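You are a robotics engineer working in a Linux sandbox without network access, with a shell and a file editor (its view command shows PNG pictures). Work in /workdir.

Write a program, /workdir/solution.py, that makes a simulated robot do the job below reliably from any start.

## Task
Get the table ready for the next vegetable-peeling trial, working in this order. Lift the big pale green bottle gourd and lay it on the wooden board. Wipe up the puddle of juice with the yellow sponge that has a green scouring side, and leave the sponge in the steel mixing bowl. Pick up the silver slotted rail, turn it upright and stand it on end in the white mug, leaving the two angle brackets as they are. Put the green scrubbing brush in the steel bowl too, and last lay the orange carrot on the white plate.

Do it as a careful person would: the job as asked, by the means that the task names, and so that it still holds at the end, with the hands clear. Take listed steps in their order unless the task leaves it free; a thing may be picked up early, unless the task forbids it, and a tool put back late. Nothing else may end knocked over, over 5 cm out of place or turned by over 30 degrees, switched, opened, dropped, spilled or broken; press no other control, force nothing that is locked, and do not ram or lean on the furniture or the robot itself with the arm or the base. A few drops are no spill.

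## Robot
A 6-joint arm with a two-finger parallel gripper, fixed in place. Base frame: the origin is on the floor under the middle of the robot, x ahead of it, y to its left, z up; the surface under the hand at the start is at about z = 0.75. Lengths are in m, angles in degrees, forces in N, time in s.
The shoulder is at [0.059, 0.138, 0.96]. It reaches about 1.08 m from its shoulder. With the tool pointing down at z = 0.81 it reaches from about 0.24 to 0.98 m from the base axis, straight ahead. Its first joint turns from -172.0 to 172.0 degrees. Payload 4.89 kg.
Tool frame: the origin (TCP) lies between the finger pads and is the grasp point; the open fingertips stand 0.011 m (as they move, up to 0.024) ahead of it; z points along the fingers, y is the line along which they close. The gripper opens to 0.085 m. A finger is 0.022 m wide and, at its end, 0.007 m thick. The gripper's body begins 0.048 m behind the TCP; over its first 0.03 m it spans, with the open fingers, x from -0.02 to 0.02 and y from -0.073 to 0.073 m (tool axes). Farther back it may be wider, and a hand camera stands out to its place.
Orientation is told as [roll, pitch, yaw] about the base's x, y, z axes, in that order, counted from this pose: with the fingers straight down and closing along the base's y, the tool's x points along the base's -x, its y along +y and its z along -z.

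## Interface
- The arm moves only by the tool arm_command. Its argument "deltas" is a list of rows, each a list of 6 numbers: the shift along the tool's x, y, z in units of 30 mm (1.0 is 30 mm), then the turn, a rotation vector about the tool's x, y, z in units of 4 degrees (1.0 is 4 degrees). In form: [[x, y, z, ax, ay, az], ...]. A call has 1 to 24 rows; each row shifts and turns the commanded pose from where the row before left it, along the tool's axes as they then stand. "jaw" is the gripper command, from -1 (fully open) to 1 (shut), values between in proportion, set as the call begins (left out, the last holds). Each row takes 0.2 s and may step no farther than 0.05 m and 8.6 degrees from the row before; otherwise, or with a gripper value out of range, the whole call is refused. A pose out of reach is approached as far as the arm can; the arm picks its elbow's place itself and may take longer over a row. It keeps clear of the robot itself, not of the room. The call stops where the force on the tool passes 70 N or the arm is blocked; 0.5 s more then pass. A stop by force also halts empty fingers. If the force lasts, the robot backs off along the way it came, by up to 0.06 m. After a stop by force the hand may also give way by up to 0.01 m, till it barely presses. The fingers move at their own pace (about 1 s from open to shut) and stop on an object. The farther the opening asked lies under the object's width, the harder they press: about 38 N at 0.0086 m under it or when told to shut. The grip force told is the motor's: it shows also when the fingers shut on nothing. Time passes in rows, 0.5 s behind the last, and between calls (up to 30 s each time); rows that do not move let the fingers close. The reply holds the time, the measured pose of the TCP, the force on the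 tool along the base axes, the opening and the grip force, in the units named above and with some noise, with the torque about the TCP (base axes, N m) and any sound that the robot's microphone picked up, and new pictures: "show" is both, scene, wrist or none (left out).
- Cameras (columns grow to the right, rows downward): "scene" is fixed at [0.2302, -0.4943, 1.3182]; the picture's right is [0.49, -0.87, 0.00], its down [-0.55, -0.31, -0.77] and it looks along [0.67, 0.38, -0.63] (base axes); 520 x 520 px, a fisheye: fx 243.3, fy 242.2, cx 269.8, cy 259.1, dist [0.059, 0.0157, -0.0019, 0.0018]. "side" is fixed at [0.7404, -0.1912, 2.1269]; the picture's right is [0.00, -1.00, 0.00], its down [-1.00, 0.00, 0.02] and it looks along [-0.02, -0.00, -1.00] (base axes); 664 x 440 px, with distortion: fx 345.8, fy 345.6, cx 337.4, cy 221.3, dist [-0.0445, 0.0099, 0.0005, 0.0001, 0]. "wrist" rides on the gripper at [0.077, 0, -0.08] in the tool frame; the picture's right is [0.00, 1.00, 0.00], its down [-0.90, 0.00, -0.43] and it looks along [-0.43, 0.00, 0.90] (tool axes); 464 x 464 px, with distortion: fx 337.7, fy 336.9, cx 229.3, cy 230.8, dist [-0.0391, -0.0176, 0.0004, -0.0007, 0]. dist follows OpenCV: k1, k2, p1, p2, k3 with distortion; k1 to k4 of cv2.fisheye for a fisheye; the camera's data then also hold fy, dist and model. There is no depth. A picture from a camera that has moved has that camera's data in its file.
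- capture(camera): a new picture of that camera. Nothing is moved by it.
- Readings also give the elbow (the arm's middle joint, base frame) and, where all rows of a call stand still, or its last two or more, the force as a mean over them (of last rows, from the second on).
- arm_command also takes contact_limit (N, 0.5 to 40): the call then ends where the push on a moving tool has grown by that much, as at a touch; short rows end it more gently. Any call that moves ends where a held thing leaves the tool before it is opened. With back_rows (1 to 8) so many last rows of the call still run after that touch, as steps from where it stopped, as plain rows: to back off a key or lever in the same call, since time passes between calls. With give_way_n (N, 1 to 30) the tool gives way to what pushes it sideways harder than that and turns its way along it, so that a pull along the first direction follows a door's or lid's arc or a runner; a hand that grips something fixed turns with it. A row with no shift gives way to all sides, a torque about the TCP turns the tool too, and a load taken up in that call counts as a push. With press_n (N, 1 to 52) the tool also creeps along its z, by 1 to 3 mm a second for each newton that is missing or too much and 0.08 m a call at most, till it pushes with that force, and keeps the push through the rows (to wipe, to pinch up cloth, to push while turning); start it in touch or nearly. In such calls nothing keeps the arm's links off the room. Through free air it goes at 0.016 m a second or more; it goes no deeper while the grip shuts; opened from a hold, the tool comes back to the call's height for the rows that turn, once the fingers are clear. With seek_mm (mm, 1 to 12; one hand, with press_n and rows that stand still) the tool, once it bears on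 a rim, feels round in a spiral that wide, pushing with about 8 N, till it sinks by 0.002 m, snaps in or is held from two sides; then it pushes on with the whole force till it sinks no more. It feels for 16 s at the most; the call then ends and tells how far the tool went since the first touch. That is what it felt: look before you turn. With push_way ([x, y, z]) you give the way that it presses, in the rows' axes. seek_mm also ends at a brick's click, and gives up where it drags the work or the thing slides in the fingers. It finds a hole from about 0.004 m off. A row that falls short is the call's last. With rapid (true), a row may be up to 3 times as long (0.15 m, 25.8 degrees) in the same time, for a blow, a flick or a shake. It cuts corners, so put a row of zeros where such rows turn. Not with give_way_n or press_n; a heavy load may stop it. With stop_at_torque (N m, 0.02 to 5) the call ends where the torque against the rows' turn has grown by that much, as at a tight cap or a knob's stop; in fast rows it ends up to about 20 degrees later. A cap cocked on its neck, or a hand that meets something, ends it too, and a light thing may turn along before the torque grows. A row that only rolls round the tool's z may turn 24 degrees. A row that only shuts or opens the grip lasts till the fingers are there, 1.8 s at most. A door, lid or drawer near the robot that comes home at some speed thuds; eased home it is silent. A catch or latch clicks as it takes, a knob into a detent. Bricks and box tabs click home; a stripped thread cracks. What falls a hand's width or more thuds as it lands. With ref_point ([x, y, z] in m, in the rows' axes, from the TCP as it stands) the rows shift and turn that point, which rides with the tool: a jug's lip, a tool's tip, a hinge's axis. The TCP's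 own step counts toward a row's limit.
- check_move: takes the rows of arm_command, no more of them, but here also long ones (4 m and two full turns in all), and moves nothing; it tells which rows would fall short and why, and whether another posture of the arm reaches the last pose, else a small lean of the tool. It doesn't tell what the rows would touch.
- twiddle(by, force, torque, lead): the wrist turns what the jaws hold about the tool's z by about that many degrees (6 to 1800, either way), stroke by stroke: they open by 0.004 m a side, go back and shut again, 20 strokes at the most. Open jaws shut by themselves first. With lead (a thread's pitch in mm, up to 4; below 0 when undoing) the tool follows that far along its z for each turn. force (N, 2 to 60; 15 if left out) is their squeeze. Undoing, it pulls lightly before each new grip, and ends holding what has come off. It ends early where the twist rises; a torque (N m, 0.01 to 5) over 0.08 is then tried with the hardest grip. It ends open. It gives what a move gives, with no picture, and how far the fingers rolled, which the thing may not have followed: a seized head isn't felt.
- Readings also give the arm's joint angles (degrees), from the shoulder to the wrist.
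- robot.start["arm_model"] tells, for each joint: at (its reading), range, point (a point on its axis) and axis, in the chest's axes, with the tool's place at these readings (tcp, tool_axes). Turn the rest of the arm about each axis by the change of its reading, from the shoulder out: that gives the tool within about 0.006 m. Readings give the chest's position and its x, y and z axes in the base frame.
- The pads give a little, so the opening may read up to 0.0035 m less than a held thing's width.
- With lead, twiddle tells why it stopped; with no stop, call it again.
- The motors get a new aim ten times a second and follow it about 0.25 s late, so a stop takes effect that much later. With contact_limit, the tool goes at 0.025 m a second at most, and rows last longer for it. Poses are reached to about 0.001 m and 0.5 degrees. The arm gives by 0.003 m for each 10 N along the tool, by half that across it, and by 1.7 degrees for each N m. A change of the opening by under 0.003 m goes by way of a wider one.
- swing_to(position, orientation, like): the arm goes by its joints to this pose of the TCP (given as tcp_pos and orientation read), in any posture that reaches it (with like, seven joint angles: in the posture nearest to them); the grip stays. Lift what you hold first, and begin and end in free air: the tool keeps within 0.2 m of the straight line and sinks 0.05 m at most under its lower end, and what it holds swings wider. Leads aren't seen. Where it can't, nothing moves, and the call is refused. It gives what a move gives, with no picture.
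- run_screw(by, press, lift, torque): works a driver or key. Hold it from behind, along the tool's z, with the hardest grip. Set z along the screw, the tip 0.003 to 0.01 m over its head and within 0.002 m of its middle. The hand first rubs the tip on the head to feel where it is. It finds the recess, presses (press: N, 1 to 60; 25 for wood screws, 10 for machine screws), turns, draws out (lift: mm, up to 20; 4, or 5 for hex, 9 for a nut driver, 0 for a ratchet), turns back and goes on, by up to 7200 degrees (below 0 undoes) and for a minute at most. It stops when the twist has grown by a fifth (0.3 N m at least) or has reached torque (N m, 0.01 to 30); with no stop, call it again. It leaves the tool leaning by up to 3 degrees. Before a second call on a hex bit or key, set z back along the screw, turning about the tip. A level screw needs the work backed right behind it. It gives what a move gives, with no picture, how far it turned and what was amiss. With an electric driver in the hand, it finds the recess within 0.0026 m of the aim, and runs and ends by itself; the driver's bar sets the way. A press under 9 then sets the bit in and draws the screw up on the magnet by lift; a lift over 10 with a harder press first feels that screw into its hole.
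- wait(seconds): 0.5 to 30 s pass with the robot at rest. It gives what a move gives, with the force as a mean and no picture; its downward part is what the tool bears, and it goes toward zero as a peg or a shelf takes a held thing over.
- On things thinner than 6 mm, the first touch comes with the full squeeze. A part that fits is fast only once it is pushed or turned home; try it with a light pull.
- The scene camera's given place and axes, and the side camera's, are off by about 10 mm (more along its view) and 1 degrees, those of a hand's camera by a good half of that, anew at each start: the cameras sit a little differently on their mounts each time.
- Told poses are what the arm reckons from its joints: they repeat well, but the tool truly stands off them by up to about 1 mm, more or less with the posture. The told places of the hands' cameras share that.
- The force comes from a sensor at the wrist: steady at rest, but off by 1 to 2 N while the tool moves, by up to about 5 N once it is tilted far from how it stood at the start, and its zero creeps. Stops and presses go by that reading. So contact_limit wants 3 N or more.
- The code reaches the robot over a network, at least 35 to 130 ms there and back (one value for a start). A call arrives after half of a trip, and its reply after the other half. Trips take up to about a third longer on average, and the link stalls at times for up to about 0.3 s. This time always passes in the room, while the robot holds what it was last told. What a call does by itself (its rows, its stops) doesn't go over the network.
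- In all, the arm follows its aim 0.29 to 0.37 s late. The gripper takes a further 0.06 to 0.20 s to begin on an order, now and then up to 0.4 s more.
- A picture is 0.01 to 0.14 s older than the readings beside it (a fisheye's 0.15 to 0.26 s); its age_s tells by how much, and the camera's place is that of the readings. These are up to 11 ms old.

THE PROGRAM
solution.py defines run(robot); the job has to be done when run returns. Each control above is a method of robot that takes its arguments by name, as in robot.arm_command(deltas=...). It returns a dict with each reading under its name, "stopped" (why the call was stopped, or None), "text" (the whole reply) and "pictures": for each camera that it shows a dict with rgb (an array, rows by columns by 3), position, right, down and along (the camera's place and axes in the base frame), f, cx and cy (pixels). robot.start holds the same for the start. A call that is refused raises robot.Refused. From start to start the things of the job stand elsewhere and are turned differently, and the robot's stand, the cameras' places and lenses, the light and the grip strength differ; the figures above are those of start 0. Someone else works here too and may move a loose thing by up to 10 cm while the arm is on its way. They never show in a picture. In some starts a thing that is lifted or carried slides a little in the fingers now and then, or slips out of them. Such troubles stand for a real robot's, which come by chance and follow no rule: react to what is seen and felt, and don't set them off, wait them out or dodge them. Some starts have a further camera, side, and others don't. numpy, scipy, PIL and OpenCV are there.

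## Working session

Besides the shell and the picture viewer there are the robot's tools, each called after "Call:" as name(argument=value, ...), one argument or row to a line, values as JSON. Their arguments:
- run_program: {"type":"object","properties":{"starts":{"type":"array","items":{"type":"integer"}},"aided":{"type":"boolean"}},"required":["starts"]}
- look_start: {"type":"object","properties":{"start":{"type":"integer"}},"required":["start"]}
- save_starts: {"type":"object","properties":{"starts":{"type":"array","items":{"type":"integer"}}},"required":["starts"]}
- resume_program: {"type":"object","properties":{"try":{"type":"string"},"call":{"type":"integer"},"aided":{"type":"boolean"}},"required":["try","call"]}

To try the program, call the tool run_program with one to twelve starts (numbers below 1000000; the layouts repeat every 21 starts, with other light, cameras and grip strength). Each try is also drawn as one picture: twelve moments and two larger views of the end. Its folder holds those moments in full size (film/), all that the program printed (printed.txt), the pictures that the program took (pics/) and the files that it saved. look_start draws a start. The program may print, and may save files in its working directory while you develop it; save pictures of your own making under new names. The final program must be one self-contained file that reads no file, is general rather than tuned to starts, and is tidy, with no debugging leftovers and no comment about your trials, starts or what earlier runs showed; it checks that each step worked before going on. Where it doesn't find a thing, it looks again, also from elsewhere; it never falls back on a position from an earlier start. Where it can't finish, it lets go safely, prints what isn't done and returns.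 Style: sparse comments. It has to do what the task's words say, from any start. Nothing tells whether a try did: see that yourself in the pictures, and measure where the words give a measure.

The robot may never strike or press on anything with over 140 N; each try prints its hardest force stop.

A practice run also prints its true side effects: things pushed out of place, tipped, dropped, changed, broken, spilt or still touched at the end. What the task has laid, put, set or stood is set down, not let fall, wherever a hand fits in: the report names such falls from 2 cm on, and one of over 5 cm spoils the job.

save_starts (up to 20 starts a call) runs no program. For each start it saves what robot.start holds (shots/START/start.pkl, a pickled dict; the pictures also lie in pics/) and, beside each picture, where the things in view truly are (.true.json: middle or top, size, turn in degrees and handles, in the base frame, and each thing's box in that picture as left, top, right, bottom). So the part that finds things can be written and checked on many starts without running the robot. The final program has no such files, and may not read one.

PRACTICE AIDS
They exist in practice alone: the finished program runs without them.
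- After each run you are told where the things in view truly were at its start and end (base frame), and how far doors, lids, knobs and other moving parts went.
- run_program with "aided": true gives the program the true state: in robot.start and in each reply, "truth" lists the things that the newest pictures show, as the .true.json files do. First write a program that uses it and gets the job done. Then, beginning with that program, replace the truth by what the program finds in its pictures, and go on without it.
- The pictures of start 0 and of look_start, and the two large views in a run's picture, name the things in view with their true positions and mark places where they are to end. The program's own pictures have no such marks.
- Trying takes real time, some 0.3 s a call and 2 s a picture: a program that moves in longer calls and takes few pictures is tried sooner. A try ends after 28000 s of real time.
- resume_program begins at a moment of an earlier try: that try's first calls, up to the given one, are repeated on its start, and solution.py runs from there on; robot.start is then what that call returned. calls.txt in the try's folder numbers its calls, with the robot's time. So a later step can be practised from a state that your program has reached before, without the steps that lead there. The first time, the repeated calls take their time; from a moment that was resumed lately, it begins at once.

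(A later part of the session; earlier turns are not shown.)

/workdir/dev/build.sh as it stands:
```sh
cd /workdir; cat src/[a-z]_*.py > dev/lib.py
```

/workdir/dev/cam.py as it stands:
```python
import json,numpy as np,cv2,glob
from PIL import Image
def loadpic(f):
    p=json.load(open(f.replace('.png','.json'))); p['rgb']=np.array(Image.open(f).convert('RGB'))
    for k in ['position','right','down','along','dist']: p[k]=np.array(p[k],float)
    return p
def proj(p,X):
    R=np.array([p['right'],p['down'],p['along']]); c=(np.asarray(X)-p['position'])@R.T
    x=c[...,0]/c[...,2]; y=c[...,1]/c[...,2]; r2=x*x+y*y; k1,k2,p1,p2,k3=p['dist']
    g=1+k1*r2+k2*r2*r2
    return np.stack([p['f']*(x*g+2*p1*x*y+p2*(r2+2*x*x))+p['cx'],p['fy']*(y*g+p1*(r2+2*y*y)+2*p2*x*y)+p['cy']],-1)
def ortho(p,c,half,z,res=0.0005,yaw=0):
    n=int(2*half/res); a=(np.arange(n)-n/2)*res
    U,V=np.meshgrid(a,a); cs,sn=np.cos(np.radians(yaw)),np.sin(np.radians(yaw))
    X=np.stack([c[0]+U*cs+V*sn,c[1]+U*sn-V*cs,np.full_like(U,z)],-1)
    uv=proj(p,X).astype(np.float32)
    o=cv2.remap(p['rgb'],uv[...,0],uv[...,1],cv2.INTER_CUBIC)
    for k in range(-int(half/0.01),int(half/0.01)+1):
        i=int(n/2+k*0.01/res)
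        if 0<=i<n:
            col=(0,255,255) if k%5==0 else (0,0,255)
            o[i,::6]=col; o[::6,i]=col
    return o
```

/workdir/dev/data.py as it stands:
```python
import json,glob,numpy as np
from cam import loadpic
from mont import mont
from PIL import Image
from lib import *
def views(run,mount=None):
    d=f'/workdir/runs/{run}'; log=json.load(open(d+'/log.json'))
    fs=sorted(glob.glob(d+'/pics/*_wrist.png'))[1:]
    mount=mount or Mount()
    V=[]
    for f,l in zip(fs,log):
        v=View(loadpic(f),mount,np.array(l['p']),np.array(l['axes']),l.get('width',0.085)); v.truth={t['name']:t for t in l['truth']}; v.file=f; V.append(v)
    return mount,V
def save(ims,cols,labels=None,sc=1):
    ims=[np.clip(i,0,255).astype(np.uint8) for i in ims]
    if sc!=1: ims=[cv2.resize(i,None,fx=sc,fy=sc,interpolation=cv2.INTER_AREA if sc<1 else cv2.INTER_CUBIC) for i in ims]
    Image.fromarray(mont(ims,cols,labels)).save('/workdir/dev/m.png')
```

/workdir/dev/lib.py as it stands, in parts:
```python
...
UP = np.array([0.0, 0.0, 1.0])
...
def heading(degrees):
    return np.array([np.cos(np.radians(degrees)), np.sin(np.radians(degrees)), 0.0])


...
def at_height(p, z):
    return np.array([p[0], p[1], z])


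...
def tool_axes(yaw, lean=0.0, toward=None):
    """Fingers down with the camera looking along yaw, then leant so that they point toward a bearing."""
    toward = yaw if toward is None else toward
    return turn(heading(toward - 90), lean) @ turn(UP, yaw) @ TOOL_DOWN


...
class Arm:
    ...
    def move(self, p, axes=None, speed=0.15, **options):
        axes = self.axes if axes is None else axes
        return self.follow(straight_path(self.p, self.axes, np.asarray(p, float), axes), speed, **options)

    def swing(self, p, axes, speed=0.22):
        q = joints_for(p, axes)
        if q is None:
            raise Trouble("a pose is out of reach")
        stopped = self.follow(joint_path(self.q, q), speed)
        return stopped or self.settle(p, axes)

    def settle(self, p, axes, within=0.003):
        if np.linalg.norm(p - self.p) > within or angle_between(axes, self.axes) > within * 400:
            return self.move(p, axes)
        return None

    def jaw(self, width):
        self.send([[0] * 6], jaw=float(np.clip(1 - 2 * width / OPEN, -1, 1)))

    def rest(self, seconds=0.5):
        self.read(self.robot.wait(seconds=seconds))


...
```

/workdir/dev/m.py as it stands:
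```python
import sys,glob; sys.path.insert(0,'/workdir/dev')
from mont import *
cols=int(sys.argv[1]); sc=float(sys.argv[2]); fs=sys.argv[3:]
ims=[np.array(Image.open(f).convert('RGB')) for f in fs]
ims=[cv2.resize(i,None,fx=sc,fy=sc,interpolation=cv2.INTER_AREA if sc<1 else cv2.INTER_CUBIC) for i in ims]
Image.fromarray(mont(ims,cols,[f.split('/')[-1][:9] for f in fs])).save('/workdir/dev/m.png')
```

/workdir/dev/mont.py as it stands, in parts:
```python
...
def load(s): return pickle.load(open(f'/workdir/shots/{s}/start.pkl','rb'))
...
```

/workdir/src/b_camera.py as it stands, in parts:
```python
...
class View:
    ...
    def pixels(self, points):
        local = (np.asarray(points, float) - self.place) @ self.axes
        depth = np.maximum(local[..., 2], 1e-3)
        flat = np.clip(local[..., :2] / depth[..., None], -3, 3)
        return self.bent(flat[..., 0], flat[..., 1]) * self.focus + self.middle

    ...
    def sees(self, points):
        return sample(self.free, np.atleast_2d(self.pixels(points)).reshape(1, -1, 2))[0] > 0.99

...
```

```bash
cd /workdir
cat > dev/aid.py <<'EOF'

def show(A,label=''):
    r=A.reply
    print(label,'t',r['time_s'],'p',r['tcp_pos'],'o',r['orientation'],'F',r['contact_force'],'M',r['moment'],'w',r['width'],'g',r['grasp_force'],r['stopped'] or '', r.get('sound',''))
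def truth(robot,name=None,cam='side'):
    T={t['name']:t for t in robot.capture(camera=cam)['truth']}
    return T if name is None else T.get(name)
EOF
cat src/a_motion.py dev/aid.py > solution.py; cat >> solution.py <<'EOF'
def run(robot):
    A=Arm(robot)
    T={t['name']:t for t in robot.start['truth']}
    c=np.array(T['bottle gourd']['centre']); u=heading(-29); v=heading(61)
    g=c+u*0.048+v*-0.0016+UP*-0.004
    R=tool_axes(-29)
    A.swing(g+UP*0.12,R); A.settle(g+UP*0.12,R,0.0005); show(A,'above')
    A.move(g+UP*0.05,R); show(A)
    A.move(g,R,0.03,contact_limit=8); show(A,'down'); robot.capture(camera='wrist')
    A.jaw(0); show(A,'grip'); A.rest(); show(A)
    for dz in [0.005,0.01,0.02,0.04,0.08,0.13,0.2]:
        A.move(g+UP*dz,R,0.03); A.rest(); show(A,dz); print(truth(robot,'bottle gourd','wrist'))
    robot.capture(camera='scene')
    A.rest(3); show(A); print(truth(robot,'bottle gourd','scene'))
    print(A.reply['text'])
EOF
```

```text
(no output)
```

Call:
run_program(
  starts=[0],
  aided=true,
)

```text
start 0: the program ran to its end; ended at 41 s after 31 calls; force stops 0; side effects: gourd is still touched; sponge was laid on the spill, not wiped over it; picture: runs/005_start0/film.png
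truly, at the start (base frame, m): bottle gourd middle [0.818, 0.052, 0.794], turned -29.0 degrees; board top [0.45, 0.2, 0.772], turned -90.0 degrees; sponge middle [0.571, -0.133, 0.766]; steel mixing bowl middle [0.876, -0.531, 0.8], turned -97.0 degrees; slotted rail middle [0.719, -0.228, 0.76], turned -90.0 degrees; mug middle [0.668, -0.5, 0.797], turned -16.0 degrees; vegetable brush middle [0.454, -0.14, 0.782], turned 102.0 degrees; carrot middle [0.833, 0.513, 0.766], turned -143.0 degrees; dinner plate middle [0.4, -0.525, 0.762], turned 136.0 degrees; wooden board middle [0.45, 0.2, 0.761], turned -90.0 degrees
truly, at the end (base frame, m): bottle gourd middle [0.818, 0.052, 0.971], turned -29.0 degrees; board top [0.45, 0.2, 0.772], turned -90.0 degrees; sponge middle [0.571, -0.133, 0.766]; steel mixing bowl middle [0.876, -0.531, 0.8], turned -97.0 degrees; slotted rail middle [0.719, -0.228, 0.76], turned -90.0 degrees; mug middle [0.668, -0.5, 0.797], turned -16.0 degrees; vegetable brush middle [0.454, -0.14, 0.782], turned 102.0 degrees; carrot middle [0.833, 0.513, 0.766], turned -143.0 degrees; dinner plate middle [0.4, -0.525, 0.762], turned 136.0 degrees; angle bracket middle [0.72, -0.197, 0.77], turned -90.0 degrees; angle bracket middle [0.721, -0.259, 0.77], turned 90.0 degrees
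0.8589, 0.0267, 0.7916] o [0.2, 0.0, -29.1] F [2.6, -1.5, -2.8] M [-0.08, 0.15, 0.06] w 0.079 g 35.5  
{'name': 'bottle gourd', 'centre': [0.817, 0.052, 0.794], 'size': [0.28, 0.104, 0.098], 'yaw': -29.0, 'tilt': 4, 'foot_top_z': [0.736, 0.853]}
0.01 t 17.7 p [0.8593, 0.0282, 0.7989] o [0.1, -0.2, -29.0] F [-2.2, 0.7, -9.2] M [-0.15, -0.18, 0.04] w 0.0787 g 35.2  
{'name': 'bottle gourd', 'centre': [0.817, 0.053, 0.798], 'size': [0.28, 0.104, 0.098], 'yaw': -29.0, 'tilt': 1, 'foot_top_z': [0.748, 0.848]}
0.02 t 20.5 p [0.8595, 0.0275, 0.8103] o [0.2, -0.5, -29.1] F [-1.5, 0.7, -9.6] M [-0.13, -0.34, -0.02] w 0.0787 g 34.6  
{'name': 'bottle gourd', 'centre': [0.817, 0.053, 0.806], 'size': [0.28, 0.104, 0.098], 'yaw': -29.0, 'tilt': 5, 'foot_top_z': [0.745, 0.867]}
0.04 t 23.7 p [0.8598, 0.0267, 0.8324] o [-0.1, 0.5, -28.7] F [-1.2, 0.6, -11.5] M [-0.28, -0.48, 0.01] w 0.0787 g 34.6  
{'name': 'bottle gourd', 'centre': [0.818, 0.052, 0.82], 'size': [0.28, 0.104, 0.098], 'yaw': -29.0, 'tilt': 15, 'foot_top_z': [0.735, 0.905]}
0.08 t 27.5 p [0.8592, 0.0273, 0.8696] o [-0.1, -0.4, -29.3] F [-0.2, -0.1, -14.0] M [-0.43, -0.79, 0.01] w 0.0787 g 34.4  
{'name': 'bottle gourd', 'centre': [0.819, 0.052, 0.849], 'size': [0.28, 0.104, 0.098], 'yaw': -30.0, 'tilt': 25, 'foot_top_z': [0.742, 0.957]}
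0.13 t 32.5 p [0.8596, 0.0268, 0.9209] o [0.0, 0.5, -29.1] F [-0.2, 0.3, -13.7] M [-0.5, -0.78, 0.01] w 0.0787 g 34.1  
{'name': 'bottle gourd', 'centre': [0.819, 0.052, 0.901], 'size': [0.28, 0.104, 0.098], 'yaw': -30.0, 'tilt': 25, 'foot_top_z': [0.796, 1.007]}
0.2 t 37.3 p [0.8589, 0.0274, 0.9905] o [0.0, 0.2, -28.6] F [-0.4, 0.0, -14.2] M [-0.45, -0.8, -0.01] w 0.0787 g 34.0  
{'name': 'bottle gourd', 'centre': [0.818, 0.052, 0.971], 'size': [0.28, 0.104, 0.098], 'yaw': -29.0, 'tilt': 25, 'foot_top_z': [0.865, 1.077]}
 t 41.2 p [0.8589, 0.0274, 0.9905] o [0.0, 0.2, -28.6] F [-0.1, 0.3, -14.3] M [-0.48, -0.77, 0.0] w 0.0787 g 33.9  
{'name': 'bottle gourd', 'centre': [0.818, 0.052, 0.971], 'size': [0.28, 0.104, 0.098], 'yaw': -29.0, 'tilt': 25, 'foot_top_z': [0.865, 1.077]}
time_s: 41.2
tcp_pos: [0.8589, 0.0274, 0.9905]
orientation: [0.0, 0.2, -28.6]
contact_force: [-0.1, 0.3, -14.3]
mean force: [-0.17, 0.31, -14.25]
moment: [-0.48, -0.77, 0.0]
width: 0.0787
grasp_force: 33.9
joint angles: [-7.7, 44.4, 0.0, 50.0, 94.2, 89.9, 20.9]
elbow: [0.3559, -0.033, 1.263]
chest position: [0.0003, -0.0001, 0.96]
chest axes: [[1.0, 0.0, -0.0004], [0.0, 1.0, 0.0], [0.0004, 0.0, 1.0]]
```

```bash
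cd /workdir; head -12 runs/005_start0/printed.txt | cut -c1-200; ls runs/005_start0/pics | tr '\n' ' '; python3 dev/m.py 3 1 $(ls runs/005_start0/pics/*wrist.png | sed -n '2p;5p;9p') $(ls runs/005_start0/pics/*scene.png | tail -1) runs/005_start0/film/06* runs/005_start0/film/11*
```

```text
above t 4.4 p [0.8585, 0.0276, 0.9096] o [0.0, -0.2, -28.9] F [-0.5, 0.4, 0.1] M [-0.07, -0.07, 0.01] w 0.0851 g 0.1  
 t 6.2 p [0.8597, 0.0272, 0.8405] o [0.3, 0.3, -28.9] F [-0.1, 0.2, 0.1] M [-0.03, -0.03, 0.02] w 0.0851 g 0.0  
down t 9.3 p [0.8594, 0.0273, 0.7904] o [-0.4, 0.2, -28.9] F [0.0, 0.2, -0.2] M [-0.04, -0.01, 0.01] w 0.0851 g 0.0  
grip t 11.6 p [0.8595, 0.027, 0.7915] o [-0.6, 0.1, -29.2] F [-0.3, 0.3, 2.5] M [-0.08, -0.05, -0.05] w 0.079 g 35.7  
 t 12.7 p [0.8595, 0.027, 0.7915] o [-0.6, 0.1, -29.2] F [-0.2, 0.1, 2.8] M [-0.05, -0.09, -0.02] w 0.079 g 36.2  
0.005 t 14.9 p [0.8589, 0.0267, 0.7916] o [0.2, 0.0, -29.1] F [2.6, -1.5, -2.8] M [-0.08, 0.15, 0.06] w 0.079 g 35.5  
{'name': 'bottle gourd', 'centre': [0.817, 0.052, 0.794], 'size': [0.28, 0.104, 0.098], 'yaw': -29.0, 'tilt': 4, 'foot_top_z': [0.736, 0.853]}
0.01 t 17.7 p [0.8593, 0.0282, 0.7989] o [0.1, -0.2, -29.0] F [-2.2, 0.7, -9.2] M [-0.15, -0.18, 0.04] w 0.0787 g 35.2  
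{'name': 'bottle gourd', 'centre': [0.817, 0.053, 0.798], 'size': [0.28, 0.104, 0.098], 'yaw': -29.0, 'tilt': 1, 'foot_top_z': [0.748, 0.848]}
0.02 t 20.5 p [0.8595, 0.0275, 0.8103] o [0.2, -0.5, -29.1] F [-1.5, 0.7, -9.6] M [-0.13, -0.34, -0.02] w 0.0787 g 34.6  
{'name': 'bottle gourd', 'centre': [0.817, 0.053, 0.806], 'size': [0.28, 0.104, 0.098], 'yaw': -29.0, 'tilt': 5, 'foot_top_z': [0.745, 0.867]}
0.04 t 23.7 p [0.8598, 0.0267, 0.8324] o [-0.1, 0.5, -28.7] F [-1.2, 0.6, -11.5] M [-0.28, -0.48, 0.01] w 0.0787 g 34.6  
000_scene.json 000_scene.png 000_side.json 000_side.png 000_wrist.json 000_wrist.png 006_wrist.json 006_wrist.png 012_wrist.json 012_wrist.png 016_wrist.json 016_wrist.png 019_wrist.json 019_wrist.png 023_wrist.json 023_wrist.png 026_wrist.json 026_wrist.png 030_wrist.json 030_wrist.png 034_wrist.json 034_wrist.png 035_scene.json 035_scene.png 037_scene.json 037_scene.png 
```

View /workdir/dev/m.png

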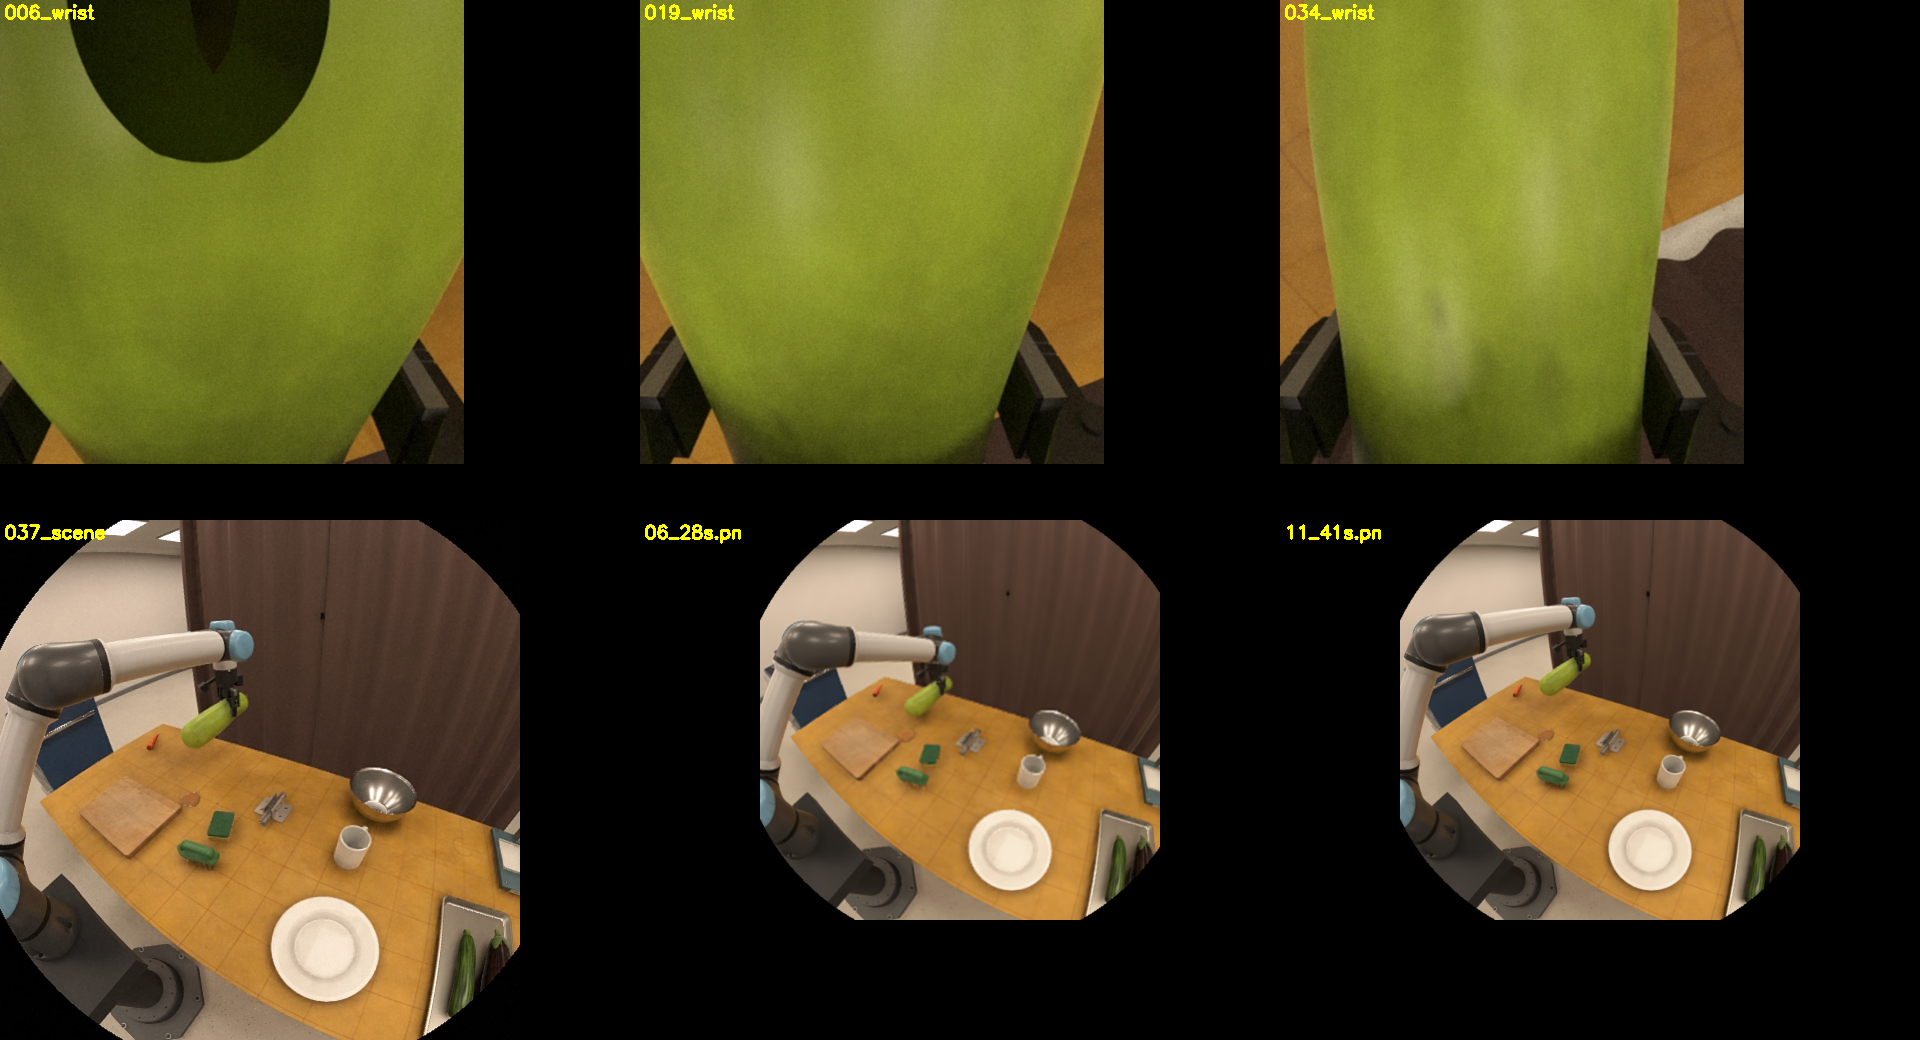

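```bash
cd /workdir
cd dev; cat > t6.py <<'EOF'
from data import *
import pickle
E=pickle.load(open('E.pkl','rb'))
R={}
for s in range(12):
    m,V=views(f'004_start{s}'); m.error=E[s]
    T={}
    for v in V: T.update(v.truth)
    rail=np.array(T['slotted rail']['centre'])
    P={'gourd':np.array(T['bottle gourd']['centre']),'board':np.array(T['board']['top']),'sponge':np.array(T['sponge']['centre'])+[0,0,.016],'brush':np.array(T['vegetable brush']['centre'])+[0,0,.025],'carrot':np.array(T['carrot']['centre']),'plate':np.array(T['dinner plate']['centre']),'mug':np.array(T['mug']['centre']),'bowl':np.array(T['steel mixing bowl']['centre']),'rail':rail+[0.055,0,0.005],'bracket':rail+[0,0.04,-0.007],'puddle':at_height(rail+[-0.095,0.285,0],.75),'floor':np.array([0.15,-0.25,0.0])}
    for v in V:
        for n,p in P.items():
            if v.sees(p)[0]:
                u=v.pixels(p).round().astype(int); w=np.s_[u[1]-2:u[1]+3,u[0]-2:u[0]+3]
                if min(u)>3: R.setdefault(n,[]).append([np.median(x[w]) for x in (v.red,v.blue,v.bright)])
        R.setdefault('table lo',[]).append([np.percentile(x[v.table],2) for x in (v.red,v.blue,v.bright)])
        R.setdefault('table hi',[]).append([np.percentile(x[v.table],98) for x in (v.red,v.blue,v.bright)])
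for n,a in R.items():
    a=np.array(a); print(f'{n:9s}',len(a),*[np.percentile(a[:,k],[0,10,50,90,100]).round(2) for k in range(3)])
ims=[]
for s,k in [(2,1),(7,2),(4,2),(9,1)]:
    m,V=views(f'004_start{s}'); v=V[k]
    ims+=[v.rgb*np.where(v.free,1,0.5)[...,None]+(~v.free)[...,None]*[0,0,80],128+v.red*400,80+v.blue*200]
save([ims[i] for i in [0,3,6,9,1,4,7,10,2,5,8,11]],4,sc=0.85)
EOF
python3 t6.py
```

```text
board     34 [-0.09 -0.08 -0.08 -0.07 -0.07] [0.37 0.38 0.39 0.41 0.42] [0.03 0.05 0.09 0.11 0.13]
carrot    15 [0.45 0.46 0.5  0.52 0.55] [0.15 0.15 0.19 0.21 0.25] [-0.32 -0.31 -0.28 -0.22 -0.16]
puddle    81 [0.07 0.09 0.1  0.12 0.12] [0.05 0.06 0.1  0.14 0.18] [-0.34 -0.3  -0.25 -0.22 -0.17]
table lo  96 [-0.04 -0.03 -0.03 -0.02 -0.02] [-0.18 -0.18 -0.16 -0.15 -0.12] [-0.64 -0.58 -0.46 -0.32 -0.29]
table hi  96 [0.03 0.04 0.05 0.08 0.09] [0.1  0.11 0.13 0.15 0.18] [0.07 0.09 0.1  0.13 0.15]
gourd     40 [-0.43 -0.42 -0.41 -0.39 -0.38] [-0.45 -0.41 -0.36 -0.31 -0.2 ] [0.1  0.21 0.28 0.32 0.34]
sponge    66 [-0.82 -0.8  -0.78 -0.7  -0.63] [0.24 0.27 0.28 0.34 0.38] [-0.48 -0.44 -0.42 -0.38 -0.35]
brush     41 [-0.66 -0.65 -0.62 -0.56 -0.54] [0.27 0.29 0.33 0.38 0.39] [-0.14 -0.1  -0.04  0.01  0.03]
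bracket   55 [-0.28 -0.25 -0.24 -0.21 -0.2 ] [0.6  0.61 0.62 0.65 0.66] [-0.02  0.06  0.32  0.48  0.61]
floor     60 [-0.59 -0.23 -0.01  0.01  0.03] [-0.06 -0.01  0.05  0.61  0.68] [-0.32 -0.09  0.02  0.08  0.51]
plate     34 [-0.34 -0.33 -0.27 -0.27 -0.26] [0.65 0.66 0.69 0.71 0.72] [0.47 0.48 0.53 0.57 0.6 ]
bowl      12 [-0.27 -0.27 -0.26 -0.25 -0.25] [0.63 0.64 0.66 0.67 0.69] [0.05 0.06 0.2  0.24 0.26]
rail      44 [-0.25 -0.24 -0.22 -0.2  -0.17] [0.59 0.6  0.62 0.64 0.66] [-0.73 -0.66 -0.25  0.16  0.24]
mug       20 [-0.27 -0.27 -0.22 -0.19 -0.18] [0.55 0.56 0.6  0.66 0.68] [-0.4  -0.27  0.1   0.29  0.3 ]
```

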